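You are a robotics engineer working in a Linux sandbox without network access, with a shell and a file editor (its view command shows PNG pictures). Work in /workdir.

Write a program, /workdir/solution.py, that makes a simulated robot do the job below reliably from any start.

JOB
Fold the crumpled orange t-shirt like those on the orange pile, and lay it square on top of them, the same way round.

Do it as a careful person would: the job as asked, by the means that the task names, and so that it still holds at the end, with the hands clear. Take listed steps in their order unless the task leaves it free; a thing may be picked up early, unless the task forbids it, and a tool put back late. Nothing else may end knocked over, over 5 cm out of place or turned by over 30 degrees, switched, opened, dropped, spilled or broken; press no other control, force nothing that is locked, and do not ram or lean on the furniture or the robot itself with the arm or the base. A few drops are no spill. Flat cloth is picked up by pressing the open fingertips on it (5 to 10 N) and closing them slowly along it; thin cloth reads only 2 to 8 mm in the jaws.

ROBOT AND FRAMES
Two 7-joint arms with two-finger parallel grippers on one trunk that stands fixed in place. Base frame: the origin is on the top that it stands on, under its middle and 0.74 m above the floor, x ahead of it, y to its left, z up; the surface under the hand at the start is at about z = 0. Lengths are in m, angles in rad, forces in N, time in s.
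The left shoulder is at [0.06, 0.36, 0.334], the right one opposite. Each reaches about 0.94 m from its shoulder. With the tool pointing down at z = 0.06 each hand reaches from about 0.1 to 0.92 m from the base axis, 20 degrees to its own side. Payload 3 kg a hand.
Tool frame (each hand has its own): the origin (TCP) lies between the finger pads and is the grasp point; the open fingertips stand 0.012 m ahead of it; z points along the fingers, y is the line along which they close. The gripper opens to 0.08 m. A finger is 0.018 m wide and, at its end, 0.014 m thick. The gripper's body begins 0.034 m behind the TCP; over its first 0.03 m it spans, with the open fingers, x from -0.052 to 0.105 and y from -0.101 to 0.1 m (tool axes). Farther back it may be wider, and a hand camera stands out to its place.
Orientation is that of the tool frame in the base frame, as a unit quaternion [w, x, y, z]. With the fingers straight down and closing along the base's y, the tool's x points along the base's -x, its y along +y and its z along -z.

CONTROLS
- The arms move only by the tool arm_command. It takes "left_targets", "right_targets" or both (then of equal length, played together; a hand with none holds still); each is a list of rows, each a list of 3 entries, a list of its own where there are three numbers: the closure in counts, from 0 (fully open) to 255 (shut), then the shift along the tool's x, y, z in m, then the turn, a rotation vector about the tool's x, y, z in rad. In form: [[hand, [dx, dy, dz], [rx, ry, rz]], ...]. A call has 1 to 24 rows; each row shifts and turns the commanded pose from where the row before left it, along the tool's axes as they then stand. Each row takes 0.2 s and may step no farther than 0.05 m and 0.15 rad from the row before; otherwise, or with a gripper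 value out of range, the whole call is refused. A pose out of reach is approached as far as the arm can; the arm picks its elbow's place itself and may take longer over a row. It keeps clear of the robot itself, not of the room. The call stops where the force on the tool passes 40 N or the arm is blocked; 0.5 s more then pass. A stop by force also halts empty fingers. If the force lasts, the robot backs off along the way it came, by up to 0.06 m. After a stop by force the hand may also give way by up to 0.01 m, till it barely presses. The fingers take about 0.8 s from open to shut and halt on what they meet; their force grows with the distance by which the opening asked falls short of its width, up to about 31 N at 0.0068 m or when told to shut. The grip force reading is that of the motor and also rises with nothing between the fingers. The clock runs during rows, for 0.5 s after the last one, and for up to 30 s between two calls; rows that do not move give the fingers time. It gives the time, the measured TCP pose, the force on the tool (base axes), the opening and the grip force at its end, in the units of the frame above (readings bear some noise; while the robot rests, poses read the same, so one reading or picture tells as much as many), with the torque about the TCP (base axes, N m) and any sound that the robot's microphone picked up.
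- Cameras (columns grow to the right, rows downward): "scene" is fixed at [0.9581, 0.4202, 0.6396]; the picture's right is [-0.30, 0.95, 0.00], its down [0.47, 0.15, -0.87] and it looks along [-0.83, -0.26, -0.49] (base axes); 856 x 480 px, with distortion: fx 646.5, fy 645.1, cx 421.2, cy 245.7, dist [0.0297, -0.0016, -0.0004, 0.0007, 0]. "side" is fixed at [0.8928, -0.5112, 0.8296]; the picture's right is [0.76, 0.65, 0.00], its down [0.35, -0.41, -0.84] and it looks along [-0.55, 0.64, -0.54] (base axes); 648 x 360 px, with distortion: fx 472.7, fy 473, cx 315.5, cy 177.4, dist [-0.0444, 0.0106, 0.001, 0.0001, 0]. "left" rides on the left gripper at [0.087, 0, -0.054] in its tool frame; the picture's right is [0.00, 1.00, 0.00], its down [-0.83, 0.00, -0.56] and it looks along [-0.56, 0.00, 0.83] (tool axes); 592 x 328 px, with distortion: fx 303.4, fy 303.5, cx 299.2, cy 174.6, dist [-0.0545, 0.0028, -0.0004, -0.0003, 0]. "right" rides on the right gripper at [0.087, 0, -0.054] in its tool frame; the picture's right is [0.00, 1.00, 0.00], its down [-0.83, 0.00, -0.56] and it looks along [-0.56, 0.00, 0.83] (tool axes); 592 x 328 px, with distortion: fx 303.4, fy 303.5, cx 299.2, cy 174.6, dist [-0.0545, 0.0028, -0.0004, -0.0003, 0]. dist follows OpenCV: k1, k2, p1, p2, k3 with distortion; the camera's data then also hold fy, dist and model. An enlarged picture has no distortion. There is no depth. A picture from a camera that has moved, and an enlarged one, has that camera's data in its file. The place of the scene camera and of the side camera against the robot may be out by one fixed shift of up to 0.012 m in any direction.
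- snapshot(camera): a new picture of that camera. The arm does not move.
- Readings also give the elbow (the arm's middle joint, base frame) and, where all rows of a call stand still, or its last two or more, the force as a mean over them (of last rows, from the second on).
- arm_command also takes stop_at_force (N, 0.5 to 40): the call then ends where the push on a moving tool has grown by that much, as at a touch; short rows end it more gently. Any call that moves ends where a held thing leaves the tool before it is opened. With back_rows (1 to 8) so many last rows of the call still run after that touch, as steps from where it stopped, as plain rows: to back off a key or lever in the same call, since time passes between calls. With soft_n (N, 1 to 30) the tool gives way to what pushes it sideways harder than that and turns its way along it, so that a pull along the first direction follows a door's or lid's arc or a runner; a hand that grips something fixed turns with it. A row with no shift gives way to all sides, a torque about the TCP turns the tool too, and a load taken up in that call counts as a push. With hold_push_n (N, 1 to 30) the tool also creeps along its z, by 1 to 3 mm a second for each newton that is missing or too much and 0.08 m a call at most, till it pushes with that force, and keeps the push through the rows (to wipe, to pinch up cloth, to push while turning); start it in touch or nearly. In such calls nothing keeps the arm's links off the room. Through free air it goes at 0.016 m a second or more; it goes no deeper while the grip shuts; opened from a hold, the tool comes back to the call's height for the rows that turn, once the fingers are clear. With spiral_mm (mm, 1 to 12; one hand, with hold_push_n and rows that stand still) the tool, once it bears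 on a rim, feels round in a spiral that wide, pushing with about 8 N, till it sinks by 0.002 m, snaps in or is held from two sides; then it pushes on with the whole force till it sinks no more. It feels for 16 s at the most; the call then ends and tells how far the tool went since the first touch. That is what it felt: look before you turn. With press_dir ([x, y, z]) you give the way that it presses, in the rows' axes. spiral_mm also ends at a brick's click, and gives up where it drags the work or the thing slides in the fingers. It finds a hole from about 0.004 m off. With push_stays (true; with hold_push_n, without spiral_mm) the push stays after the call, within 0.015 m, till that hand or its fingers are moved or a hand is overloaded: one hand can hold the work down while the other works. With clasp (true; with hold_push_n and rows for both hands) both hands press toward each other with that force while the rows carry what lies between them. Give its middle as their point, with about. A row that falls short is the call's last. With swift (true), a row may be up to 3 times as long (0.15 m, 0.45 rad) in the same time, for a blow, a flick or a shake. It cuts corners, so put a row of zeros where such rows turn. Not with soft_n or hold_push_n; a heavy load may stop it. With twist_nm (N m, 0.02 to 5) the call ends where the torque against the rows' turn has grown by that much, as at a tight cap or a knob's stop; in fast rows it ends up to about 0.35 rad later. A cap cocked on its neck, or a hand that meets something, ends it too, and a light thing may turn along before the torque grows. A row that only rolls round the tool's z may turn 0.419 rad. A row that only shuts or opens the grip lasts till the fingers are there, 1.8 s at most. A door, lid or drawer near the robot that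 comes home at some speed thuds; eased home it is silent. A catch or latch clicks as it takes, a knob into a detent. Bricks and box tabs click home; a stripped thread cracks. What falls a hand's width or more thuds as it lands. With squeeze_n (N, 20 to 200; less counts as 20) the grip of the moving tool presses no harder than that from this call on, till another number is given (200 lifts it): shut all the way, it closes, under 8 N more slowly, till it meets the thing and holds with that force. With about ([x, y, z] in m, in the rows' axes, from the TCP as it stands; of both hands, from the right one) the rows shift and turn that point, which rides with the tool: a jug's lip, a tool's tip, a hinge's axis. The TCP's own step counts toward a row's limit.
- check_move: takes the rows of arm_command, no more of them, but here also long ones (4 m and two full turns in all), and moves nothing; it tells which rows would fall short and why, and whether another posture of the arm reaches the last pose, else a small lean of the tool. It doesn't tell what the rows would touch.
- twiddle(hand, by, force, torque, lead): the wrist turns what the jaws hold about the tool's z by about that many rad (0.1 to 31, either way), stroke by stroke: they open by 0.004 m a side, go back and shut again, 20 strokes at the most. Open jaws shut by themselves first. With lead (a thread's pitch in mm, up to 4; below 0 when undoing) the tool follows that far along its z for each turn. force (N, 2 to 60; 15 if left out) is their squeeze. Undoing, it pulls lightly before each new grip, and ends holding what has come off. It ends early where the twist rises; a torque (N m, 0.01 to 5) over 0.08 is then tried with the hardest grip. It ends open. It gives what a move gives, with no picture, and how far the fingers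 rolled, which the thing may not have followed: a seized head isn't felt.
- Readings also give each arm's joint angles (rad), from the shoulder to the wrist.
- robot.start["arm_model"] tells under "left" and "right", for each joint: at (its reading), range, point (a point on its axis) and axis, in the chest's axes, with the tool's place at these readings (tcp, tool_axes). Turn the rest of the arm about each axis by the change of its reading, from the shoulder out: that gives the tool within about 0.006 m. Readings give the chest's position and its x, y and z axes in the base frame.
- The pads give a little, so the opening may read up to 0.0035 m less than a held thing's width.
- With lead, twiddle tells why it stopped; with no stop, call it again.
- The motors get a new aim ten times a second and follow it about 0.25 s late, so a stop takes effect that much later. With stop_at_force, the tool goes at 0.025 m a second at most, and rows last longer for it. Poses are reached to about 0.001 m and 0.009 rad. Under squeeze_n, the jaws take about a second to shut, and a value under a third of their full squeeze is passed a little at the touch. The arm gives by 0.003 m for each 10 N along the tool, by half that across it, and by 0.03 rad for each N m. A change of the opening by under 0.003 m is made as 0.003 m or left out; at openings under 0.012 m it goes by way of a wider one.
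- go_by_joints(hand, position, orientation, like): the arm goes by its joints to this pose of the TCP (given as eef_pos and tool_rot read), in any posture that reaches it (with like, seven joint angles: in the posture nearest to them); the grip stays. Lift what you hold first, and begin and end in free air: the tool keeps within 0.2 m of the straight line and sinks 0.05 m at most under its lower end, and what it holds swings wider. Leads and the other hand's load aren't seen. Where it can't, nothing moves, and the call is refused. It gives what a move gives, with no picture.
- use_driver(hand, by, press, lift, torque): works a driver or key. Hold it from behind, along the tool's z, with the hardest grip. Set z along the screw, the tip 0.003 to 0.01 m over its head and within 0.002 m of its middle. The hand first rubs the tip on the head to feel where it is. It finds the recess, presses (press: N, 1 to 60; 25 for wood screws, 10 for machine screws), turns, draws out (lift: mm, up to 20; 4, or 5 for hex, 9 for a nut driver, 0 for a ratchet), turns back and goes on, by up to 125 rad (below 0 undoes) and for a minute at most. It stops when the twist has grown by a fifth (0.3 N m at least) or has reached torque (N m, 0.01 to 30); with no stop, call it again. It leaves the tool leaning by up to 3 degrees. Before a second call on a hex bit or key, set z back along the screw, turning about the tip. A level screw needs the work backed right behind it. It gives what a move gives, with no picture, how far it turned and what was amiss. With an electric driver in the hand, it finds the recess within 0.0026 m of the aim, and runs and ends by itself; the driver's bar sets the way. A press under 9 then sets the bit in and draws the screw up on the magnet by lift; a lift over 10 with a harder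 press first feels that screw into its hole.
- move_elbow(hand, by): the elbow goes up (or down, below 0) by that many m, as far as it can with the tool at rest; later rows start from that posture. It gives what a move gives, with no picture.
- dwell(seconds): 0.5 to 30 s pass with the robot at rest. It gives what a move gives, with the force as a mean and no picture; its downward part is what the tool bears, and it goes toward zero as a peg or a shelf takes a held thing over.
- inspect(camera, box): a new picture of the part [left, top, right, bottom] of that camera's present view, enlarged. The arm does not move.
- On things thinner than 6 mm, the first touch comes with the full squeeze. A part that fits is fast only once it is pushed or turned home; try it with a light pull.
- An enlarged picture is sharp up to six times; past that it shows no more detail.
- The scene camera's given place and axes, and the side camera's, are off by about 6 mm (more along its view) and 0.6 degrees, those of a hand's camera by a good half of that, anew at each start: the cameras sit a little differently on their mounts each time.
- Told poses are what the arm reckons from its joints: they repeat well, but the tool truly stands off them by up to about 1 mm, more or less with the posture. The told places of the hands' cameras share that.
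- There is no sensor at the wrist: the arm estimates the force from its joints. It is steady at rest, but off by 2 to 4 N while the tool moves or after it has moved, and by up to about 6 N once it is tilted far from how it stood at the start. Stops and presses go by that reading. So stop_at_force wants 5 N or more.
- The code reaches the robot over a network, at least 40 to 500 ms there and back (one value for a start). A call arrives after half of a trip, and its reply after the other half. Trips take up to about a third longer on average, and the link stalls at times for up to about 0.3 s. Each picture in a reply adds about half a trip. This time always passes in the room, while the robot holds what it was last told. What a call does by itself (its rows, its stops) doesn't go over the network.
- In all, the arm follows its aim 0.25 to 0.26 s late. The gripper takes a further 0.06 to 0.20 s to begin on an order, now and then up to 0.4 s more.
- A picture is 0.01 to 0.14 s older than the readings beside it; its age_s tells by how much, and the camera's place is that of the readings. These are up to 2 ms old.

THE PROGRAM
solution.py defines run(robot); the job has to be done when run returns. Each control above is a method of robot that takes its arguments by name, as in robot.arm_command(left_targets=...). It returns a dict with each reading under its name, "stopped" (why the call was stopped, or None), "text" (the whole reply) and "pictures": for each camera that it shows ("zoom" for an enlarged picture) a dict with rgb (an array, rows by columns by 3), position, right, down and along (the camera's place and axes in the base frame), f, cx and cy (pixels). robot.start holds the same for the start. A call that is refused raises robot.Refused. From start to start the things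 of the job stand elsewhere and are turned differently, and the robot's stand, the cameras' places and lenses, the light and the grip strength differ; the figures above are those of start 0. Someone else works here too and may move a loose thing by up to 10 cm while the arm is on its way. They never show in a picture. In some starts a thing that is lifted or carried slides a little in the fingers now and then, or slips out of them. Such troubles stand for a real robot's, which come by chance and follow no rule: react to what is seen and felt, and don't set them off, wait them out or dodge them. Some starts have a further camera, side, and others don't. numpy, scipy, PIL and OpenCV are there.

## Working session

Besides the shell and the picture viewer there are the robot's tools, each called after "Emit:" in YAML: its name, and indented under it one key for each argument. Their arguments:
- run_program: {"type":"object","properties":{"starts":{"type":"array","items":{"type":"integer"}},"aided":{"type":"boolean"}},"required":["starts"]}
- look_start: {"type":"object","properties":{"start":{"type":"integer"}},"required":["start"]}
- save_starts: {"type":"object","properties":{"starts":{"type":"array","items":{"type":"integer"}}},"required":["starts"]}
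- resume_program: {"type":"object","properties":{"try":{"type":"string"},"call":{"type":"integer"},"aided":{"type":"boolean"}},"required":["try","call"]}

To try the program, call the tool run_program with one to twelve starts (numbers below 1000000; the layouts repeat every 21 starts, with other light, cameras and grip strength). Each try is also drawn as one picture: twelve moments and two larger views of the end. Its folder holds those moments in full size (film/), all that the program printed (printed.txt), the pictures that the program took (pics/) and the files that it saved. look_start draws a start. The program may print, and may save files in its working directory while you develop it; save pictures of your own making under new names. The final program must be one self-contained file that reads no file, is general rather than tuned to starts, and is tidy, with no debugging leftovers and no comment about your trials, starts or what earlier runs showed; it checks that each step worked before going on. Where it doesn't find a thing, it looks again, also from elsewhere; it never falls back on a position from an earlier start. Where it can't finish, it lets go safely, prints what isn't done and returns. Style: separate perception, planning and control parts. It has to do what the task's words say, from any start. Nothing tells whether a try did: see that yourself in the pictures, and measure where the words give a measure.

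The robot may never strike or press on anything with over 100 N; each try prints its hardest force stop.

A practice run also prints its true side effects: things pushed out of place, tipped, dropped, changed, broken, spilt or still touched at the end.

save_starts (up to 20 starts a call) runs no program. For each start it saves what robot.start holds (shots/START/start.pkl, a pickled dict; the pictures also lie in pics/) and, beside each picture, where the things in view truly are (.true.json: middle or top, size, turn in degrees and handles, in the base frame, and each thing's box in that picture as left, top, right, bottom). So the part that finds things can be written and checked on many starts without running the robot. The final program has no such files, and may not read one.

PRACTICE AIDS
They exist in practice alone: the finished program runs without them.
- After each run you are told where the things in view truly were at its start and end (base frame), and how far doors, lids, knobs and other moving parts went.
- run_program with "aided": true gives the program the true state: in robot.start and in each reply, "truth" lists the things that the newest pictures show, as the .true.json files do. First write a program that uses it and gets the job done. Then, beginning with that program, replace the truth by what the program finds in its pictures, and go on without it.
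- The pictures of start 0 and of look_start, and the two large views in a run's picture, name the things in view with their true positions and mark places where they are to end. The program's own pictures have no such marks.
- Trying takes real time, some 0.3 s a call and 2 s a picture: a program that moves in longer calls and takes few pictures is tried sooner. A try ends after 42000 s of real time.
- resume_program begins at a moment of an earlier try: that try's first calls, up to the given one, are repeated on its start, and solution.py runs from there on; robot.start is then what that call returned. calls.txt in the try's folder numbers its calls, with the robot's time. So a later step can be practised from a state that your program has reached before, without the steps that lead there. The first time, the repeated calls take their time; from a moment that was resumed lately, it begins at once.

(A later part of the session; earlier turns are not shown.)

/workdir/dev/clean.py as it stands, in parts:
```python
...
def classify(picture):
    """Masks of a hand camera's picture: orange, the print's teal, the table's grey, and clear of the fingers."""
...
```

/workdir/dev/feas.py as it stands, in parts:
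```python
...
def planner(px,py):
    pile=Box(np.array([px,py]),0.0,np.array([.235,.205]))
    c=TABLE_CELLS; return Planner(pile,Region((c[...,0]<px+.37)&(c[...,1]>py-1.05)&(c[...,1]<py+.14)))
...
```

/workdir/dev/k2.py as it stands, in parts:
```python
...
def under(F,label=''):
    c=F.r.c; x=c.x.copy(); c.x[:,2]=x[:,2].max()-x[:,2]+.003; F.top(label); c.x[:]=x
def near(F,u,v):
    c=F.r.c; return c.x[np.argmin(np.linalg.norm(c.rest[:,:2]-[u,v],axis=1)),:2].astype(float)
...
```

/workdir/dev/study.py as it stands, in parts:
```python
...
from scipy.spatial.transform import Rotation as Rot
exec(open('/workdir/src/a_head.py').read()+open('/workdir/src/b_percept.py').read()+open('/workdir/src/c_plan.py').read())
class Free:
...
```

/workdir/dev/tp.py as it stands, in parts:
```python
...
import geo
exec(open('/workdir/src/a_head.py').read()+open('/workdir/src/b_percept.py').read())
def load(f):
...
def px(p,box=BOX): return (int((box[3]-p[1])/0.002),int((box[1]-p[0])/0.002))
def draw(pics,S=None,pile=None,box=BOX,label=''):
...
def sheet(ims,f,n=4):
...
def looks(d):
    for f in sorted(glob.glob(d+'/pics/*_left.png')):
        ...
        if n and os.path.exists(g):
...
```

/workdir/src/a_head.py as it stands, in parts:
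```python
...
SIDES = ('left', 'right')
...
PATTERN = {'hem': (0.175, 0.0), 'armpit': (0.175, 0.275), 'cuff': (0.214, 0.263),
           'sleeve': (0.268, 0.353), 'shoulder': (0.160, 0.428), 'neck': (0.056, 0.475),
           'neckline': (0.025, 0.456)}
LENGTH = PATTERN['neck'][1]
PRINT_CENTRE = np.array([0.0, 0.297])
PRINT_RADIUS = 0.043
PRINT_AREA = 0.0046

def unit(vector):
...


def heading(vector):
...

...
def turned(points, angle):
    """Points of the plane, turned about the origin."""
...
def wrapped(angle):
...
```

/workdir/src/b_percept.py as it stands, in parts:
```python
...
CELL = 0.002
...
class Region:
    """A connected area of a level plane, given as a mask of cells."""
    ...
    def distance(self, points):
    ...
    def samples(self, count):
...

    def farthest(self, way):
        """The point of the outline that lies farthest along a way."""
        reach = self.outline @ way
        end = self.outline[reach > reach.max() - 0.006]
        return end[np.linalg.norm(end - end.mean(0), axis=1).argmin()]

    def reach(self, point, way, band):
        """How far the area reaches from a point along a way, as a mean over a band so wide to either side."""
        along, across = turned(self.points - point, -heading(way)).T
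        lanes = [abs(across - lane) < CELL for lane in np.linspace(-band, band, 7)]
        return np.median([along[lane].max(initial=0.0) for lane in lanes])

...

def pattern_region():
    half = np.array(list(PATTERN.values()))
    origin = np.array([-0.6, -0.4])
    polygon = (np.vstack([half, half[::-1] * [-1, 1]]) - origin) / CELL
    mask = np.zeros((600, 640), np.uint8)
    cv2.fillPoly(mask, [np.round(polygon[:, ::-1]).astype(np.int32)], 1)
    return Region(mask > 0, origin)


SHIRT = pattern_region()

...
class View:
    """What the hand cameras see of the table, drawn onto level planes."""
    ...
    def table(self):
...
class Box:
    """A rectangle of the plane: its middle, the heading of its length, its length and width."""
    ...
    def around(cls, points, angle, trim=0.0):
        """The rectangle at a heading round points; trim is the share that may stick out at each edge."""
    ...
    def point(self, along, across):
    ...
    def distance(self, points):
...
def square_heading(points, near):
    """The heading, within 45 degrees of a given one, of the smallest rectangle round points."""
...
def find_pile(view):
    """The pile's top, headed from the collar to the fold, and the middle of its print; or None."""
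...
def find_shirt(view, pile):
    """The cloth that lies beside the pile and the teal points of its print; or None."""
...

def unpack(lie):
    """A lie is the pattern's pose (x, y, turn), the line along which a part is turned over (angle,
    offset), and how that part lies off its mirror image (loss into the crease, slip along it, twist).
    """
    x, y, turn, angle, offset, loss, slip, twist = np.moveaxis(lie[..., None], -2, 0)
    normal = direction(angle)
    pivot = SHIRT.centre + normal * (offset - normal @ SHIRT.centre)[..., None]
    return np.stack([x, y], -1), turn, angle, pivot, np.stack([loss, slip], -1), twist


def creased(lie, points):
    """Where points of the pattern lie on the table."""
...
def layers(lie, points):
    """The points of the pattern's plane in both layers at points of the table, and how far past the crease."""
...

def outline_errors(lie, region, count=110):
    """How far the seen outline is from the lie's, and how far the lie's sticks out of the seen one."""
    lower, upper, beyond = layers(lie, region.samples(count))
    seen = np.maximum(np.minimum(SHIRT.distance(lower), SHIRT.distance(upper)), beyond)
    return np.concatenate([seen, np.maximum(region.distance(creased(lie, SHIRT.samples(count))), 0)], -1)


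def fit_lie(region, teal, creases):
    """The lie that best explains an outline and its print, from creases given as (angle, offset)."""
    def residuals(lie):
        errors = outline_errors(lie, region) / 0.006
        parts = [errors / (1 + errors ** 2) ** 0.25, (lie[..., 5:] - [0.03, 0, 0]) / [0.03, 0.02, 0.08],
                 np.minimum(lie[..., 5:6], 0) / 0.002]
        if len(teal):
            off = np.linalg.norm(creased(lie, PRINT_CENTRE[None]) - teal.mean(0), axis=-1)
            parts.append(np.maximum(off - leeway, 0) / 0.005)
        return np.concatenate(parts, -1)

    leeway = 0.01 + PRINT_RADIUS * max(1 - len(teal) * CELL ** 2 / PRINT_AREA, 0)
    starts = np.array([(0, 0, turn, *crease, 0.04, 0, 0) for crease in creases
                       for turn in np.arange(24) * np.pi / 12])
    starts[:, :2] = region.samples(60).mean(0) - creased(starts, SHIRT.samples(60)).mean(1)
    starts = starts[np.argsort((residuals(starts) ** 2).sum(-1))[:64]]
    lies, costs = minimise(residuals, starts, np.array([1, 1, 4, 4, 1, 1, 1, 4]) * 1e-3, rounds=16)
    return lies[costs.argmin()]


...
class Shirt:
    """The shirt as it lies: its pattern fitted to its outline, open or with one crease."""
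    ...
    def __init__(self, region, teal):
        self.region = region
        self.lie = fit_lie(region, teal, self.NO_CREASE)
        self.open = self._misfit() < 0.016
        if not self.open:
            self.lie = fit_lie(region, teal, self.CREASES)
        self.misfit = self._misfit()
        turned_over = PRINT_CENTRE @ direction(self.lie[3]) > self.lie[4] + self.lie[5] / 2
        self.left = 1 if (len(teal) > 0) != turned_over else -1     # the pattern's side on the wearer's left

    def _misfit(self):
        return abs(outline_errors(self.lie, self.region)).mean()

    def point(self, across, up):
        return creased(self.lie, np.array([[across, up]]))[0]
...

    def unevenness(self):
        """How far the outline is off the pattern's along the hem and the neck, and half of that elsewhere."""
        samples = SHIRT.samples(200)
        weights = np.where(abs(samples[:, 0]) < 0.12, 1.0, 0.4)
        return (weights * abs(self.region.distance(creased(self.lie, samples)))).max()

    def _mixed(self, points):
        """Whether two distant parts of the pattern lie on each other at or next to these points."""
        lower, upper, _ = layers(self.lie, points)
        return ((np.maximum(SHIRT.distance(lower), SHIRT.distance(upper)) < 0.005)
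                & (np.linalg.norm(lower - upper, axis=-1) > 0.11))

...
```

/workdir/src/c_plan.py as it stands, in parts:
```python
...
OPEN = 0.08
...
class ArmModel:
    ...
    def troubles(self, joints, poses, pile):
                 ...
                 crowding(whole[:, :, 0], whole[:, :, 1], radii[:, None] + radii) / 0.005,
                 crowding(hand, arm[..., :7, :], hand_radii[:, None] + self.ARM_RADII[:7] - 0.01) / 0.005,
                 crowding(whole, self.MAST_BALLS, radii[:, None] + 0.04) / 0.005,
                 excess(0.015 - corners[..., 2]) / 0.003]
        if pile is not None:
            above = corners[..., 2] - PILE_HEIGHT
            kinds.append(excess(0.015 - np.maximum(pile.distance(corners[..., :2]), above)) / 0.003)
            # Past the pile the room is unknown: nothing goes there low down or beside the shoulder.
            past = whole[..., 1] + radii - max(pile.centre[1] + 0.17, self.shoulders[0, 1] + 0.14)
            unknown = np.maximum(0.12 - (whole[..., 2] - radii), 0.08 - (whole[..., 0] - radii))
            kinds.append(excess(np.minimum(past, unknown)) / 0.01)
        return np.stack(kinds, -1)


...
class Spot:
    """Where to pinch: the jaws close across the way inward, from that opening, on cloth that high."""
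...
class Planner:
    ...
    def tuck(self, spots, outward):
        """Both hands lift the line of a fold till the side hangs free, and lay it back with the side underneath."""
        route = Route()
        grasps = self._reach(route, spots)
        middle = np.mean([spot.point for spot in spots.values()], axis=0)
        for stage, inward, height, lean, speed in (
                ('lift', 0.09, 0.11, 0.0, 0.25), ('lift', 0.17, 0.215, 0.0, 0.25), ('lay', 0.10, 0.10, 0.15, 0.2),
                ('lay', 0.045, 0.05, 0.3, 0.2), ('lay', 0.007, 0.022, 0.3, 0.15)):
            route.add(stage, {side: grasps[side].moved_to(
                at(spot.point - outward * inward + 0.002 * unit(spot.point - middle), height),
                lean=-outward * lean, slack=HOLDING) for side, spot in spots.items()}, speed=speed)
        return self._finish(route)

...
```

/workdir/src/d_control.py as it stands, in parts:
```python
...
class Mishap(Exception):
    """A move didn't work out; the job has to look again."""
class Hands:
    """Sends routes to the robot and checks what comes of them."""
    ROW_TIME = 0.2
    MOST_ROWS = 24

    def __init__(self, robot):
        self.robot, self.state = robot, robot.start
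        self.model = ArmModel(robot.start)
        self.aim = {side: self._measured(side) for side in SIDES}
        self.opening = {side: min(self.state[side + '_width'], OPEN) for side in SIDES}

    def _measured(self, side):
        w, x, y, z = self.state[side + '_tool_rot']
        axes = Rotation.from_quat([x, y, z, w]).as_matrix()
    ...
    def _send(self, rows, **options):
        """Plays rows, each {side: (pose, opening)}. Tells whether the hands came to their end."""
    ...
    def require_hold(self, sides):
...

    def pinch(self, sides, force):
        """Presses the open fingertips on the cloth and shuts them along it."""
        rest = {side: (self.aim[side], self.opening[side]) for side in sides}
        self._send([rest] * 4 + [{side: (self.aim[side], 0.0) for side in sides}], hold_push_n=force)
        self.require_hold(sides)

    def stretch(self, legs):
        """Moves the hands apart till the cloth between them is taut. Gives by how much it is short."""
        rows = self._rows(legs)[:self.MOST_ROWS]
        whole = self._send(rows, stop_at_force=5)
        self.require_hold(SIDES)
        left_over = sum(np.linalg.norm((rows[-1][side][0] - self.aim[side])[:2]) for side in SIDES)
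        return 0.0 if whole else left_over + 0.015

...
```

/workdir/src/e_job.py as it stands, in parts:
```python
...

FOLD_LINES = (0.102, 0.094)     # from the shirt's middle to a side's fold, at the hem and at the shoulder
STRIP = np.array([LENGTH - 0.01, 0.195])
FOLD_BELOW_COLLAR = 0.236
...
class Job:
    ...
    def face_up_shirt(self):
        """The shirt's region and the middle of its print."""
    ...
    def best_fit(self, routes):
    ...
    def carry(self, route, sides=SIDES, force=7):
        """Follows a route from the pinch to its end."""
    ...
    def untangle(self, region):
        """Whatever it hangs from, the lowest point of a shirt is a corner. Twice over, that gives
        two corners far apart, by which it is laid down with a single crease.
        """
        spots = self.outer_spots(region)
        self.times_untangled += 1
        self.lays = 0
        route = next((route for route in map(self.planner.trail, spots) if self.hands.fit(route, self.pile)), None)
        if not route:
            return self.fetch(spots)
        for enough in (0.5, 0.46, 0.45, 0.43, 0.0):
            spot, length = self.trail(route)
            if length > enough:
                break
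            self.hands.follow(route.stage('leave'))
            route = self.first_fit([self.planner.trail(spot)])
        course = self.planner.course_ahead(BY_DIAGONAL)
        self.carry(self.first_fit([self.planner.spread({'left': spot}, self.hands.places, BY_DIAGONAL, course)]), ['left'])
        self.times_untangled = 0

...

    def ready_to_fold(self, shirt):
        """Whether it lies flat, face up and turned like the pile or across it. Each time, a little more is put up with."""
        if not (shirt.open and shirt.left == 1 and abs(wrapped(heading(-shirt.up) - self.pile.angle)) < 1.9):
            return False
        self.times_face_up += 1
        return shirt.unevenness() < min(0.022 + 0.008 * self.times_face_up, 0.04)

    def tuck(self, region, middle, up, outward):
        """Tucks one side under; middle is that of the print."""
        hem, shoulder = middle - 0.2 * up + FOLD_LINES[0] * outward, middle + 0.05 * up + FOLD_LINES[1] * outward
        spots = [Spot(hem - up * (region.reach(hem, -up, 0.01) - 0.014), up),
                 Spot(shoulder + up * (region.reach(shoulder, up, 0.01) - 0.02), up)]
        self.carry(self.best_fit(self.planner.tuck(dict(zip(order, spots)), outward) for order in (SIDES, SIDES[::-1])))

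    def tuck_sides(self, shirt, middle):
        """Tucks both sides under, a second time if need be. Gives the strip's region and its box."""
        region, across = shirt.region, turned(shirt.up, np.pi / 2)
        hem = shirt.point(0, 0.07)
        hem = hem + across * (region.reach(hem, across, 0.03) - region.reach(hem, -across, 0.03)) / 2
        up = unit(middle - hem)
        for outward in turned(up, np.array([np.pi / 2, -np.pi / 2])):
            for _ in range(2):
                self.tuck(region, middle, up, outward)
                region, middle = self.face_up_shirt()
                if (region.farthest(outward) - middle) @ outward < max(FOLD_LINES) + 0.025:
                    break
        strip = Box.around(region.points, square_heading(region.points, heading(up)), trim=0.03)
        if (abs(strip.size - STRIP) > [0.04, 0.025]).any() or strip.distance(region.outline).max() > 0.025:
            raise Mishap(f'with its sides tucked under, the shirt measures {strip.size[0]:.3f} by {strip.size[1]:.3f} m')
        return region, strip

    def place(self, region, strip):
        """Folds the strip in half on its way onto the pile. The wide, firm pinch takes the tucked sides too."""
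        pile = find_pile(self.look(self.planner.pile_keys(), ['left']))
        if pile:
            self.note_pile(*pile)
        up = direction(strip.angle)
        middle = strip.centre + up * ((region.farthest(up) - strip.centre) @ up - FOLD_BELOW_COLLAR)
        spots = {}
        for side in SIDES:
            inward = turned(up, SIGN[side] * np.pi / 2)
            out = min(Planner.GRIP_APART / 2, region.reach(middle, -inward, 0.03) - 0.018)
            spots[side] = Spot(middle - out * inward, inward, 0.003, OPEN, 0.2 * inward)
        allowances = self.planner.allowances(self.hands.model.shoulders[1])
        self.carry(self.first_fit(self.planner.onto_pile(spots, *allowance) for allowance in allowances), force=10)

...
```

View /workdir/pics/o.png

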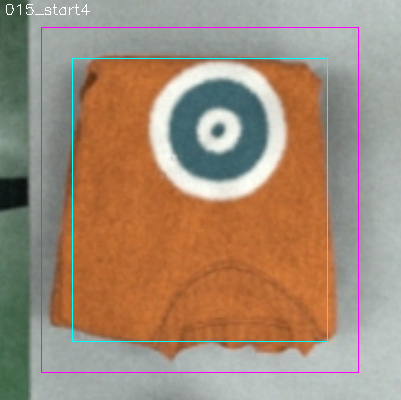

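```bash
cd /workdir; cp -r src dev/src_015; python3 - <<'E'
def sub(p,a,b):
    s=open(p).read(); assert s.count(a)==1,(p,a,s.count(a)); open(p,'w').write(s.replace(a,b))
A,B,C,D,E=['src/'+n for n in('a_head.py','b_percept.py','c_plan.py','d_control.py','e_job.py')]
sub(A,"LENGTH = PATTERN['neck'][1]\n","""# What shows of it even where its sleeves and the edge of its hem are turned in.
TRUNK_PATTERN = [(0.16, 0.025), (0.16, 0.33), (0.12, 0.43), PATTERN['neck'], PATTERN['neckline']]
NECK_WIDTH, LENGTH = 2 * PATTERN['neck'][0], PATTERN['neck'][1]
""")
sub(B,"""def pattern_region():
    half = np.array(list(PATTERN.values()))
""","""def pattern_region(corners):
    half = np.array(list(corners))
""")
sub(B,"SHIRT = pattern_region()","SHIRT, TRUNK = pattern_region(PATTERN.values()), pattern_region(TRUNK_PATTERN)")
s=open(B).read()
old=s[s.index('def outline_errors('):s.index('        parts = [errors')]
sub(B,old,'''def outline_errors(lie, region, shown, count=110):
    """How far the seen outline is outside the pattern or inside the part of it that has to show,
    and how far that part sticks out of the seen outline.
    """
    lower, upper, beyond = layers(lie, region.samples(count))
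    outer, inner = (np.maximum(np.minimum(part.distance(lower), part.distance(upper)), beyond)
                    for part in (SHIRT, shown))
    missing = region.distance(creased(lie, shown.samples(count)))
    return np.concatenate([np.maximum(outer, 0) + np.minimum(inner, 0), np.maximum(missing, 0)], -1)


def fit_lie(region, teal, creases, shown):
    """The lie that best explains an outline and its print, from creases given as (angle, offset),
    and its mean error.
    """
    def residuals(lie):
        errors = outline_errors(lie, region, shown) / 0.006
''')
sub(B,"    return lies[costs.argmin()]\n","    best = lies[costs.argmin()]\n    return best, abs(outline_errors(best, region, shown)).mean()\n")
s=open(B).read()
old=s[s.index("        self.lie = fit_lie(region, teal, self.NO_CREASE)"):s.index("        turned_over =")]
sub(B,old,'''        self.lie, self.misfit = fit_lie(region, teal, self.NO_CREASE, TRUNK)
        self.open = self.misfit < 0.003
        if not self.open:
            self.lie, self.misfit = fit_lie(region, teal, self.CREASES, SHIRT)
''')
sub(B,'''    def _misfit(self):
        return abs(outline_errors(self.lie, self.region)).mean()

''','')
s=open(B).read()
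old=s[s.index("    def unevenness(self):"):s.index("    def _mixed(")]
sub(B,old,'''    def unevenness(self):
        """By how much the trunk is short of the pattern at its worst place."""
        return self.region.distance(creased(self.lie, TRUNK.samples(200))).max()

''')
sub(B,"axis=-1) > 0.11))","axis=-1) > 0.15))")
sub(B,'''def unpack(lie):''','''def find_collar(region, up, near):
    """The point midway between the two tips of the collar, which lie farthest up, around a line through near."""
    along, across = turned(region.outline - near, -heading(up)).T
    middles = np.arange(-0.05, 0.05, CELL)
    tips = [np.max(along - 3 * abs(across - middles[:, None] - side * NECK_WIDTH / 2), axis=1) for side in (-1, 1)]
    height = ndimage.gaussian_filter1d(np.mean(tips, axis=0), 1.5)
    return near + turned(np.array([np.mean(tips, axis=0).max(), middles[height.argmax()]]), heading(up))


def unpack(lie):''')
E
cat > dev/t2.py <<'E'
import sys,pickle; sys.path.insert(0,'/workdir/dev')
from tp import *
f='/workdir/dev/looks.pkl'
D=pickle.load(open(f,'rb')) if os.path.exists(f) else {}
for d in sys.argv[1:]:
    pile=None
    for n,pics in looks(d):
        k=(d.split('/')[-1],n)
        if k in D: continue
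        v=View(pics); r=find_pile(v); pile=r[0] if r else pile
        sh=find_shirt(v,pile or Box(np.array([.35,.6]),0,np.array([.25,.25])))
        D[k]=sh and (np.packbits(sh[0].mask),sh[1])
pickle.dump(D,open(f,'wb'))
for k,v in D.items():
    if not v: continue
    R=Region(np.unpackbits(v[0]).reshape(400,790)>0); teal=v[1]
    if R.area<.6*SHIRT.area: continue
    lie,m=fit_lie(R,teal,Shirt.NO_CREASE,TRUNK); un=R.distance(creased(lie,TRUNK.samples(200))).max()
    print(k,'A %.2f teal %.4f open misfit %.1f un %.0f'%(R.area/SHIRT.area,len(teal)*CELL**2,m*1e3,un*1e3),lie[:3].round(2))
E
OMP_NUM_THREADS=1 python3 dev/t2.py runs/015* runs/009* runs/007* runs/01[0-2]*
```

```text
('015_start1', 30) A 0.66 teal 0.0034 open misfit 17.1 un 48 [ 0.43 -0.24  6.04]
('015_start1', 43) A 0.68 teal 0.0000 open misfit 14.3 un 100 [0.5  0.21 3.18]
('015_start1', 54) A 0.74 teal 0.0034 open misfit 4.3 un 23 [ 0.74 -0.01  1.52]
('015_start11', 51) A 0.67 teal 0.0000 open misfit 15.4 un 103 [ 0.48 -0.29  6.23]
('015_start20', 30) A 0.66 teal 0.0008 open misfit 17.5 un 55 [ 0.43 -0.21  6.01]
('015_start20', 42) A 0.71 teal 0.0000 open misfit 14.4 un 96 [ 0.43 -0.21  6.25]
('015_start20', 53) A 0.71 teal 0.0033 open misfit 5.2 un 21 [ 0.65 -0.01  1.55]
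('015_start20', 76) A 0.69 teal 0.0000 open misfit 16.7 un 67 [0.25 0.1  3.72]
('015_start3', 46) A 0.67 teal 0.0022 open misfit 17.0 un 63 [ 0.42 -0.23  6.04]
('015_start3', 57) A 0.68 teal 0.0000 open misfit 15.0 un 98 [ 0.48 -0.23  6.25]
('015_start3', 68) A 0.82 teal 0.0035 open misfit 2.9 un 24 [0.74 0.   1.48]
('015_start3', 78) A 0.75 teal 0.0000 open misfit 12.4 un 89 [ 0.29 -0.    4.73]
('015_start3', 89) A 0.76 teal 0.0036 open misfit 1.3 un 9 [ 0.72 -0.    1.51]
('015_start4', 54) A 0.86 teal 0.0000 open misfit 0.5 un 5 [0.41 0.21 3.17]
('015_start4', 66) A 0.83 teal 0.0035 open misfit 1.1 un 11 [ 0.7  -0.04  1.56]
('015_start4', 78) A 0.84 teal 0.0035 open misfit 0.7 un 6 [ 0.7  -0.04  1.61]
('015_start4', 89) A 0.88 teal 0.0035 open misfit 0.3 un 2 [ 0.7  -0.03  1.65]
('015_start4', 97) A 0.64 teal 0.0027 open misfit 18.4 un 64 [ 0.7  -0.05  1.48]
('009_start1', 61) A 0.78 teal 0.0033 open misfit 5.3 un 34 [ 0.57 -0.2   0.4 ]
('009_start1', 89) A 0.71 teal 0.0010 open misfit 14.8 un 75 [0.44 0.22 3.26]
('009_start11', 51) A 0.71 teal 0.0033 open misfit 14.9 un 49 [ 0.7  -0.14  1.62]
('009_start11', 56) A 0.71 teal 0.0033 open misfit 14.9 un 48 [ 0.7  -0.15  1.61]
('009_start11', 61) A 0.71 teal 0.0033 open misfit 14.9 un 48 [ 0.7  -0.14  1.61]
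('009_start11', 66) A 0.71 teal 0.0033 open misfit 14.9 un 48 [ 0.7  -0.14  1.61]
('009_start11', 71) A 0.71 teal 0.0032 open misfit 15.0 un 48 [ 0.7  -0.14  1.61]
('009_start11', 76) A 0.71 teal 0.0032 open misfit 14.9 un 48 [ 0.7  -0.14  1.61]
('009_start11', 81) A 0.71 teal 0.0033 open misfit 14.9 un 48 [ 0.7  -0.14  1.61]
('009_start11', 86) A 0.71 teal 0.0033 open misfit 15.0 un 48 [ 0.7  -0.14  1.61]
('009_start11', 91) A 0.71 teal 0.0033 open misfit 14.9 un 48 [ 0.7  -0.14  1.63]
('009_start12', 30) A 0.69 teal 0.0023 open misfit 16.5 un 43 [ 0.45 -0.19  6.13]
('009_start12', 41) A 0.72 teal 0.0000 open misfit 14.0 un 94 [ 0.48 -0.21  6.2 ]
('009_start12', 52) A 0.74 teal 0.0000 open misfit 13.4 un 92 [0.48 0.2  3.25]
('009_start12', 63) A 0.91 teal 0.0000 open misfit 0.3 un 3 [0.22 0.   4.75]
('009_start12', 74) A 0.70 teal 0.0000 open misfit 12.4 un 55 [0.68 0.1  1.76]
('009_start3', 42) A 0.72 teal 0.0000 open misfit 14.0 un 100 [ 0.24 -0.03  4.63]
('009_start3', 53) A 0.85 teal 0.0000 open misfit 0.4 un 4 [0.21 0.   4.78]
('009_start3', 65) A 0.63 teal 0.0000 open misfit 17.2 un 69 [0.21 0.07 4.69]
('009_start4', 50) A 0.69 teal 0.0034 open misfit 13.8 un 59 [ 0.7  -0.14  1.47]
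('009_start4', 53) A 0.69 teal 0.0034 open misfit 13.7 un 59 [ 0.7  -0.14  1.47]
('009_start4', 56) A 0.69 teal 0.0034 open misfit 13.7 un 58 [ 0.7  -0.14  1.48]
('009_start4', 61) A 0.69 teal 0.0034 open misfit 13.7 un 58 [ 0.7  -0.14  1.48]
('009_start4', 64) A 0.69 teal 0.0034 open misfit 13.7 un 59 [ 0.7  -0.14  1.48]
('009_start4', 69) A 0.69 teal 0.0034 open misfit 13.7 un 59 [ 0.7  -0.14  1.48]
('009_start4', 74) A 0.69 teal 0.0034 open misfit 13.7 un 59 [ 0.7  -0.14  1.48]
('009_start4', 79) A 0.69 teal 0.0034 open misfit 13.8 un 59 [ 0.7  -0.14  1.46]
('009_start4', 84) A 0.69 teal 0.0034 open misfit 13.7 un 59 [ 0.7  -0.14  1.48]
('009_start4', 89) A 0.69 teal 0.0034 open misfit 13.7 un 59 [ 0.7  -0.14  1.48]
('009_start4', 117) A 0.65 teal 0.0000 open misfit 18.1 un 59 [0.44 0.09 3.35]
('007_start12', 77) A 0.65 teal 0.0000 open misfit 17.0 un 109 [0.72 0.06 1.46]
('007_start12', 89) A 0.81 teal 0.0033 open misfit 7.9 un 64 [0.58 0.21 2.82]
('007_start3', 27) A 0.62 teal 0.0035 open misfit 19.7 un 69 [ 0.45 -0.32  0.02]
('007_start3', 57) A 0.60 teal 0.0000 open misfit 22.7 un 75 [0.41 0.12 3.42]
('007_start3', 68) A 0.74 teal 0.0034 open misfit 10.8 un 44 [ 0.71 -0.01  1.7 ]
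('007_start3', 78) A 0.84 teal 0.0034 open misfit 5.8 un 47 [0.56 0.2  2.81]
('007_start3', 88) A 0.90 teal 0.0000 open misfit 3.0 un 52 [0.55 0.22 2.85]
('007_start4', 28) A 0.64 teal 0.0035 open misfit 17.6 un 53 [ 0.43 -0.37  6.1 ]
('007_start4', 42) A 0.65 teal 0.0000 open misfit 15.8 un 96 [ 0.71 -0.05  1.55]
('007_start4', 45) A 0.65 teal 0.0000 open misfit 15.8 un 96 [ 0.71 -0.05  1.54]
('007_start4', 47) A 0.65 teal 0.0000 open misfit 15.8 un 95 [ 0.71 -0.05  1.53]
('007_start4', 87) A 0.80 teal 0.0030 open misfit 8.6 un 60 [0.54 0.16 2.9 ]
('007_start9', 28) A 0.62 teal 0.0000 open misfit 20.6 un 60 [ 0.41 -0.28  6.05]
('007_start9', 39) A 0.64 teal 0.0000 open misfit 15.5 un 99 [0.71 0.02 1.65]
('007_start9', 69) A 0.62 teal 0.0000 open misfit 21.1 un 63 [0.43 0.11 3.35]
('007_start9', 79) A 0.83 teal 0.0032 open misfit 5.1 un 46 [0.55 0.22 2.84]
('007_start9', 91) A 0.88 teal 0.0000 open misfit 1.1 un 11 [0.55 0.2  2.93]
('012_start3', 56) A 0.85 teal 0.0000 open misfit 0.4 un 4 [ 0.21 -0.    4.79]
('012_start3', 66) A 0.63 teal 0.0000 open misfit 19.1 un 61 [0.67 0.11 1.78]
```

```bash
cd /workdir; cat > dev/ed.py <<'E'
A,B,C,D,E=['/workdir/src/'+n for n in('a_head.py','b_percept.py','c_plan.py','d_control.py','e_job.py')]
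def sub(p,a,b):
    s=open(p).read(); assert s.count(a)==1,(p,a,s.count(a)); open(p,'w').write(s.replace(a,b))
def cut(p,a,z,b):
    s=open(p).read(); assert s.count(a)==1,(p,a,s.count(a)); i=s.index(a); j=s.index(z,i) if z else len(s); open(p,'w').write(s[:i]+b+s[j:])
E
PYTHONPATH=dev python3 - <<'E'
from ed import *
sub(A,"PRINT_AREA = 0.0046","PRINT_AREA = 0.0037")
sub(B,"self.misfit < 0.003","self.misfit < 0.009")
sub(B,"leeway = 0.01 +","leeway = 0.015 +")
sub(C,"""            past = whole[..., 1] + radii - max(pile.centre[1] + 0.17, self.shoulders[0, 1] + 0.14)
""","""            drift = 0.2 * np.maximum(self.shoulders[0, 0] - whole[..., 0], 0)
            past = whole[..., 1] + radii + drift - max(pile.centre[1] + 0.17, self.shoulders[0, 1] + 0.14)
""")
sub(C,"('lay', 0.045, 0.05, 0.3, 0.2), ('lay', 0.007, 0.022, 0.3, 0.15)):","('lay', 0.04, 0.05, 0.3, 0.2), ('lay', -0.01, 0.022, 0.3, 0.15)):")
cut(D,"    def pinch(self","    def stretch",'''    def pinch(self, sides, force):
        """Presses the open fingertips on the cloth and shuts them along it. Where they jam, it goes on from there."""
        for _ in range(3):
            widths = {side: min(self.state[side + '_width'], self.opening[side] or OPEN) for side in sides}
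            if max(widths.values()) < self.SHUT:
                break
            rest = {side: (self.aim[side], width if width > self.SHUT else 0.0) for side, width in widths.items()}
            self._send([rest] * 4 + [{side: (self.aim[side], 0.0) for side in sides}], hold_push_n=force)
            if not self.state['stopped']:
                break
        self.require_hold(sides)

''')
sub(D,"    MOST_ROWS = 24\n","    MOST_ROWS = 24\n    SHUT = 0.012\n")
sub(E,"FOLD_LINES = (0.102, 0.094) ","FOLD_LINES = (0.106, 0.090) ")
sub(E,"(0.5, 0.46, 0.45, 0.43, 0.0)","(0.52, 0.46, 0.45, 0.43, 0.0)")
cut(E,"    def ready_to_fold","    def place(",'''    def ready_to_fold(self, shirt):
        """Whether it lies flat, face up and turned like the pile. Each time, a little more is put up with."""
        if not (shirt.open and shirt.left == 1 and abs(wrapped(heading(-shirt.up) - self.pile.angle)) < 0.6):
            return False
        self.times_face_up += 1
        return shirt.unevenness() < min(0.025 + 0.005 * self.times_face_up, 0.04)

    def tuck(self, region, collar, up, outward):
        """Tucks one side under."""
        hem, shoulder = collar - 0.37 * up + FOLD_LINES[0] * outward, collar - 0.12 * up + FOLD_LINES[1] * outward
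        to_hem = min(region.reach(hem, -up, 0.01) - 0.014, self.table.reach(hem, -up, 0.03) - 0.02)
        spots = [Spot(hem - up * to_hem, up), Spot(shoulder + up * (region.reach(shoulder, up, 0.01) - 0.02), up)]
        self.carry(self.best_fit(self.planner.tuck(dict(zip(order, spots)), outward) for order in (SIDES, SIDES[::-1])))

    def tuck_sides(self, shirt, middle):
        """Tucks both sides under, a second time if need be; middle is that of the print. Gives the strip's region and its box."""
        region, across = shirt.region, turned(shirt.up, np.pi / 2)
        collar, hem = find_collar(region, shirt.up, middle), shirt.point(0, 0.1)
        hem = hem + across * (region.reach(hem, across, 0.03) - region.reach(hem, -across, 0.03)) / 2
        up = unit(collar - hem)
        for outward in turned(up, np.array([np.pi / 2, -np.pi / 2])):
            for _ in range(2):
                self.tuck(region, collar, up, outward)
                region, middle = self.face_up_shirt()
                collar = find_collar(region, up, middle)
                if ((region.outline - collar) @ outward).max() < max(FOLD_LINES) + 0.035:
                    break
        strip = Box.around(region.points, square_heading(region.points, heading(up)), trim=0.03)
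        if (abs(strip.size - STRIP) > [0.045, 0.025]).any() or strip.distance(region.outline).max() > 0.025:
            raise Mishap(f'with its sides tucked under, the shirt measures {strip.size[0]:.3f} by {strip.size[1]:.3f} m')
        return region, strip, collar

''')
sub(E,"STRIP = np.array([LENGTH - 0.01, 0.195])","STRIP = np.array([LENGTH - 0.025, 0.195])")
sub(E,"def place(self, region, strip):","def place(self, region, strip, collar):")
sub(E,"((region.farthest(up) - strip.centre) @ up - FOLD_BELOW_COLLAR)","((collar - strip.centre) @ up - FOLD_BELOW_COLLAR)")
cut(B,"    def farthest(self","    def reach(","")
E
cat > dev/t3.py <<'E'
import sys,pickle; sys.path.insert(0,'/workdir/dev')
from tp import *
ims=[]
for d,ns in (('015_start1',[54]),('015_start3',[68,89]),('015_start20',[53]),('015_start4',[66,78,89,97,106]),('009_start11',[51]),('009_start4',[50])):
    for n,pics in looks('runs/'+d):
        if n not in ns: continue
        v=View(pics); R,teal=find_shirt(v,find_pile(v)[0]); S=Shirt(R,teal); up=S.up if S.open else np.array([-1.,0]); c=find_collar(R,up,teal.mean(0))
        box=(.14,.76,-.36,.3); im=draw(pics,S if S.open else None,box=box,label=str(n)); 
        for g in(-1,0,1): cv2.circle(im,px(c+g*turned(up,np.pi/2)*.056,box),3,(0,255,0),1)
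        ims.append(im); print(d,n,c.round(3),(teal.mean(0)-c).round(3),(R.outline@up).max()-c@up)
sheet(ims,'pics/o.png')
E
OMP_NUM_THREADS=1 python3 dev/t3.py
```

```text
015_start1 54 [0.289 0.013] [ 0.172 -0.005] 0.0025572380600207834
015_start3 68 [0.279 0.049] [ 0.176 -0.016] 0.004372050829825058
015_start3 89 [0.254 0.039] [ 0.177 -0.014] 0.0033407235942334856
015_start20 53 [0.197 0.01 ] [0.176 0.001] 0.0020737762526527592
015_start4 66 [ 0.231 -0.033] [0.173 0.005] 0.006240851716876855
015_start4 78 [ 0.225 -0.055] [0.177 0.015] 0.0018164137199307429
015_start4 89 [ 0.226 -0.065] [0.177 0.022] 0.00267319870805946
015_start4 97 [ 0.232 -0.076] [0.174 0.018] 0.010291605301914725
015_start4 106 [ 0.234 -0.075] [0.176 0.012] 0.00770308788598581
009_start11 51 [ 0.241 -0.16 ] [ 0.222 -0.016] 0.015375921375922225
009_start4 50 [ 0.239 -0.134] [ 0.198 -0.01 ] 0.0014056939501787824
```

View /workdir/pics/o.png

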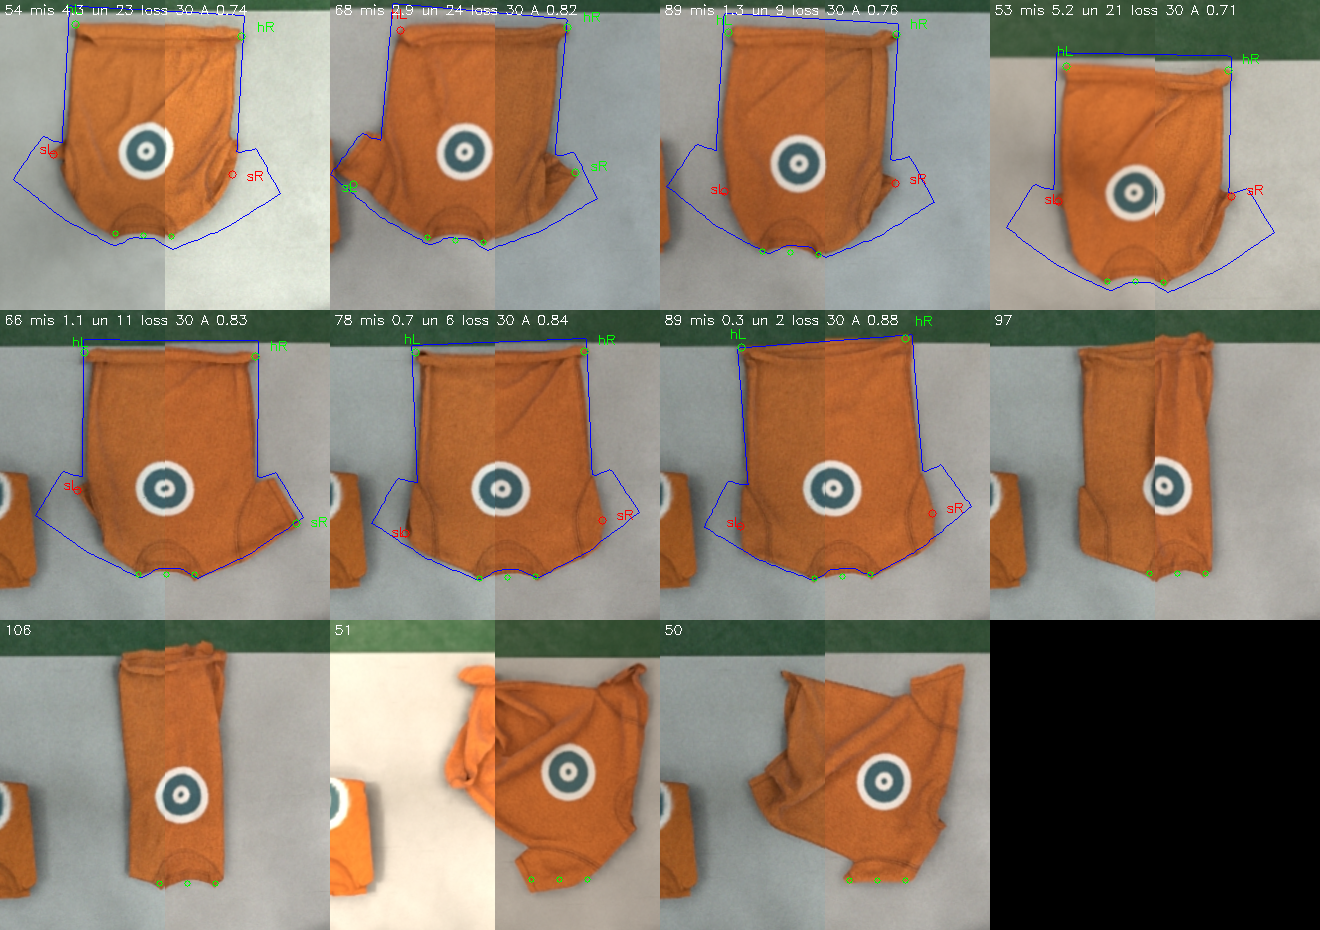

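```bash
cd /workdir; for s in 20 2; do echo == $s; sed -n '/>> place/,$p' local/flat/$s/log.txt | cut -c1-220 | head -42; done; cat dev/f2.py dev/feas.py
```

```text
== 20
== 2
>> place t=42.0
   fit ok cost 0.0 worst [0.0, 0.0, 0.0, 0.0, 0.0, 0.0, 0.0, 0.0] at leg 0.5 cpu 0.2
   _send 4 rows t=45.4 real=31 ok {}
        l p=[0.426, 0.583, 0.501] F=[0.5, 1.7, -0.7] w=0.0800 q=[0.2, -0.0, -0.6, 1.7, -0.3, 2.1, -0.5]
        r p=[0.363, -0.2, 0.637] F=[-1.6, -0.5, -1.6] w=0.0800 q=[0.3, -0.3, 0.0, 1.6, 0.2, 2.2, 0.4]
        [{'own_corners': [[0.6259999871253967, -0.1509999930858612, 0.013000000268220901], [0.625, -0.014000000432133675, 0.007000000216066837], [0.26899999380111694, -0.1120000034570694, 0.006000000052154064], [0.287000
   pile [0.367, 0.584] 1.1 [0.235, 0.201] print [0.428, 0.586]
   onto_pile {'left': [0.413, -0.01], 'right': [0.414, -0.154]} [0.0, 0.068] cpu 0.0
   fit ok cost 7.6 worst [0.0, 1.3, 0.0, 0.0, 0.0, 0.0, 0.0, 0.0] at leg 18.2 cpu 1.1
   _send 9 rows t=51.4 real=35 ok {}
        l p=[0.414, -0.01, 0.025] F=[1.9, 1.4, -0.4] w=0.0800 q=[0.4, 0.5, 0.3, 2.4, -0.1, 0.1, -0.8]
        r p=[0.414, -0.154, 0.021] F=[-0.9, -1.0, -2.0] w=0.0800 q=[0.6, 0.4, 0.1, 2.6, 1.2, 0.2, -2.1]
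        [{'own_corners': [[0.6259999871253967, -0.1509999930858612, 0.014000000432133675], [0.625, -0.014000000432133675, 0.006000000052154064], [0.26899999380111694, -0.1120000034570694, 0.006000000052154064], [0.287000
   _send 5 rows t=53.8 real=38 ok {'hold_push_n': 10}
        l p=[0.414, -0.013, 0.014] F=[2.8, 1.7, -0.2] w=0.0116 q=[0.4, 0.6, 0.3, 2.4, -0.1, 0.1, -0.8]
        r p=[0.414, -0.152, 0.014] F=[-1.7, -1.2, -0.6] w=0.0116 q=[0.6, 0.4, 0.1, 2.5, 1.2, 0.1, -2.1]
        [{'own_corners': [[0.5839999914169312, -0.14900000393390656, 0.014000000432133675], [0.6029999852180481, -0.029999999329447746, 0.0010000000474974513], [0.31299999356269836, -0.11999999731779099, 0.00600000005215
   _send 9 rows t=56.2 real=40 ok {}
        l p=[0.413, -0.008, 0.321] F=[2.2, -0.8, -1.0] w=0.0116 q=[0.1, -0.2, 0.6, 2.3, 0.3, 0.9, -1.0]
        r p=[0.414, -0.156, 0.321] F=[-0.1, 0.1, -1.8] w=0.0116 q=[0.6, -0.5, -0.2, 2.6, 0.1, 0.9, -1.2]
        [{'own_corners': [[0.44600000977516174, -0.16899999976158142, 0.14399999380111694], [0.4300000071525574, -0.004999999888241291, 0.12800000607967377], [0.4020000100135803, -0.10199999809265137, 0.20000000298023224
   _send 24 rows t=61.6 real=46 ok {}
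        l p=[0.231, 0.622, 0.301] F=[1.6, -1.6, -0.5] w=0.0116 q=[-0.4, -0.3, -0.4, 2.5, -0.4, 1.6, -2.2]
        r p=[0.235, 0.473, 0.302] F=[-3.3, 1.7, -1.7] w=0.0116 q=[1.1, 1.0, 0.4, 0.8, 0.4, 1.0, -0.5]
        [{'own_corners': [[0.25099998712539673, 0.46799999475479126, 0.12099999934434891], [0.23899999260902405, 0.609000027179718, 0.10599999874830246], [0.21299999952316284, 0.527999997138977, 0.18400000035762787], [0.
   _send 12 rows t=64.7 real=49 ok {}
        l p=[0.457, 0.659, 0.072] F=[-1.2, -14.8, 3.7] w=0.0116 q=[-0.1, 0.4, -0.5, 2.3, -0.5, 0.6, -1.6]
        r p=[0.402, 0.443, 0.117] F=[2.3, 13.5, -6.8] w=0.0116 q=[1.0, 1.2, 0.3, 0.9, 0.3, 0.6, -0.8]
        [{'own_corners': [[0.3230000138282776, 0.46399998664855957, 0.003000000026077032], [0.3319999873638153, 0.6470000147819519, 0.041999999433755875], [0.36800000071525574, 0.5490000247955322, 0.04899999871850014], [
   _send 19 rows t=69.3 real=53 ok {}
        l p=[0.427, 0.584, 0.495] F=[0.6, -0.1, 0.3] w=0.0800 q=[0.0, -0.0, -0.4, 1.7, -0.3, 2.1, -0.5]
        r p=[0.364, -0.199, 0.636] F=[-0.2, -1.2, -0.6] w=0.0800 q=[1.0, -0.3, -0.4, 1.6, 0.1, 2.2, 0.6]
        [{'own_corners': [[0.3779999911785126, 0.47699999809265137, 0.010999999940395355], [0.3580000102519989, 0.6610000133514404, 0.04800000041723251], [0.367000013589859, 0.5640000104904175, 0.057999998331069946], [0.
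   TOP edges out (near, right, far, left) [-0.004, 0.029, 0.041, 0.011] print [0.01, 0.0] 0.002464
   check on the pile it sticks out by 0.035 m and its print is off by 0.010 m
zoom failed 'scene'
zoom failed 'side'
exec(open('/workdir/dev/feas.py').read())
def spots_of(m,up):
    l=turned(np.array(up,float),-np.pi/2); return {s:Spot(np.array(m)+SIGN[s]*l*.072,l,.003,.08,-SIGN[s]*l*.2) for s in SIDES}
if __name__=='__main__':
  for px,py,late,short in eval(sys.argv[1]):
    pl=planner(px,py)
    for m,up in eval(sys.argv[2]): fit(pl.onto_pile(spots_of(m,up),late,short),pl,f'{px} {py} late {late} short {short} up {up}',len(sys.argv)>3)
import sys,time; sys.path.insert(0,'/workdir/dev')
import mock,kin
exec(''.join(open(f'/workdir/src/{f}.py').read() for f in('a_head','b_percept','c_plan')))
SI=mock.SIDES
def setup():
    q={}
    for k,key in Planner.look_keys().items():
        p=key.wanted; q[k]=kin.ik(k,p[:3],attitude(p[3],p[4:]))[0]
    start={'arm_model':{k:mock.arm_model(k,q[k]) for k in SI},'chest position':[0,0,.334],'chest axes':np.eye(3).tolist()}
    return ArmModel(start),np.array([mock.reading(k,q[k]) for k in SI]),[Planner.look_keys()[k].wanted for k in SI]
M,J,P0=setup()
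def planner(px,py):
    pile=Box(np.array([px,py]),0.0,np.array([.235,.205]))
    c=TABLE_CELLS; return Planner(pile,Region((c[...,0]<px+.37)&(c[...,1]>py-1.05)&(c[...,1]<py+.14)))
_t=RouteFitter._troubles
def _tt(s,p):
    s.last=_t(s,p); return s.last
RouteFitter._troubles=_tt
def fit(route,pl,label='',show=False):
    t=time.time(); f=RouteFitter(M,route,P0,J,pl.pile); ok=f.fit(); tr=f.last[0]
    print(label,'ok  ' if ok else 'NONE','cost %.1f'%route.cost,tr.max(0).round(1).tolist(),'leg %.1f/%d'%(f.times[tr.max(1).argmax()],len(route.legs)),'cpu %.1f'%(time.time()-t),flush=True)
    if show:
        for l in route.legs: print('   ',l.stage,{k[0]:v.round(2).tolist() for k,v in l.poses.items()})
    return ok
LAY=[(.37,.38),(.37,.48),(.37,.58),(.32,.38),(.32,.33),(.32,.48),(.32,.53),(.27,.53)]
```

```bash
cd /workdir; grep -v -E "^        |_send" local/flat/20/log.txt | cut -c1-200 | head -24; sort local/flat/20/printed.txt | uniq -c | grep -E "Try|Start"
```

```text
>> survey t=0.0
   fit ok cost 0.0 worst [0.0, 0.0, 0.0, 0.0, 0.0, 0.0] at leg 0.5 cpu 0.1
   pile [0.272, 0.527] 1.2 [0.233, 0.204] print [0.333, 0.53]
   survey area 0.93 cpu 2.1
   __init__ area 0.93 open 1 misfit 6.6 uneven 16 left -1 teal 0.0000 lie [0.64, -0.08, 1.57, 0.0, 1.0, 0.03, 0.0, 0.0] [('h', 1, [0.628, 0.082], 0.9), ('h', -1, [0.63, -0.25], 0.7), ('s', 1, [0.294, 
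>> lay_again t=1.5
   spread {'left': [0.611, 0.068], 'right': [0.613, -0.236]} 0.312 [[0.17, 0.24], [0.17, -0.26]] cpu 0.0
   fit NONE cost 3448.5 worst [8.0, 23.2, 13.6, 0.0, 22.0, 6.8, 0.0, 0.0] at leg 10.0 cpu 4.3
   spread {'left': [0.611, 0.068], 'right': [0.613, -0.236]} 0.312 [[0.17, -0.26], [0.17, 0.24]] cpu 0.0
   fit NONE cost 2064.3 worst [1.7, 16.8, 6.6, 0.0, 20.2, 0.9, 0.0, 0.0] at leg 9.0 cpu 5.5
   spread {'left': [0.299, 0.155], 'right': [0.299, -0.322]} 0.47 [[-0.01, 0.0], [0.38, 0.0]] cpu 0.0
   fit ok cost 38.8 worst [2.3, 0.3, 0.0, 2.4, 1.0, 0.3, 0.0, 0.0] at leg 8.2 cpu 10.1
   stretch short by 0.000 cpu 1.1
>> survey t=38.4
   pile [0.271, 0.527] 0.0 [0.23, 0.206] print [0.333, 0.53]
   survey area 0.66 cpu 1.9
   __init__ area 0.66 open 0 misfit 3.2 uneven 145 left -1 teal 0.0000 lie [0.09, 0.01, 4.7, 1.54, 0.31, 0.01, -0.0, 0.01] [('h', 1, [0.086, -0.152], 0.5), ('h', -1, [0.086, 0.178], 0.6), ('s', 1, [0.
>> lay_again t=40.0
   spread {'left': [0.103, 0.164], 'right': [0.103, -0.138]} 0.312 [[-0.12, 0.0], [0.38, 0.0]] cpu 0.0
   fit ok cost 44.8 worst [2.5, 0.0, 0.3, 0.0, 1.4, 1.5, 0.0, 0.0] at leg 3.0 cpu 7.9
   stretch short by 0.000 cpu 1.0
>> survey t=70.4
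   pile [0.272, 0.526] 1.0 [0.233, 0.205] print [0.333, 0.53]
   survey area 0.61 cpu 2.3
      1 Trying again: the arms cannot follow the route
```

```bash
cd /workdir; ls local/flat/20/pics | head -4; python3 - <<'E'
import sys; sys.path.insert(0,'dev')
from tp import *
n,p=next(looks('local/flat/20')); ims=[]
for c in p:
    m=classify(c); ims+= [c['rgb'],(m[...,:3]*255).astype(np.uint8)]
sheet(ims,'pics/o.png',2); v=View(p); T=v.table(); print(T.points.min(0),T.points.max(0),T.area)
E
```

```text
002_left.json
002_left.png
003_right.json
003_right.png
[ 0.176 -0.344] [0.636 0.176] 0.16755599999999998
```

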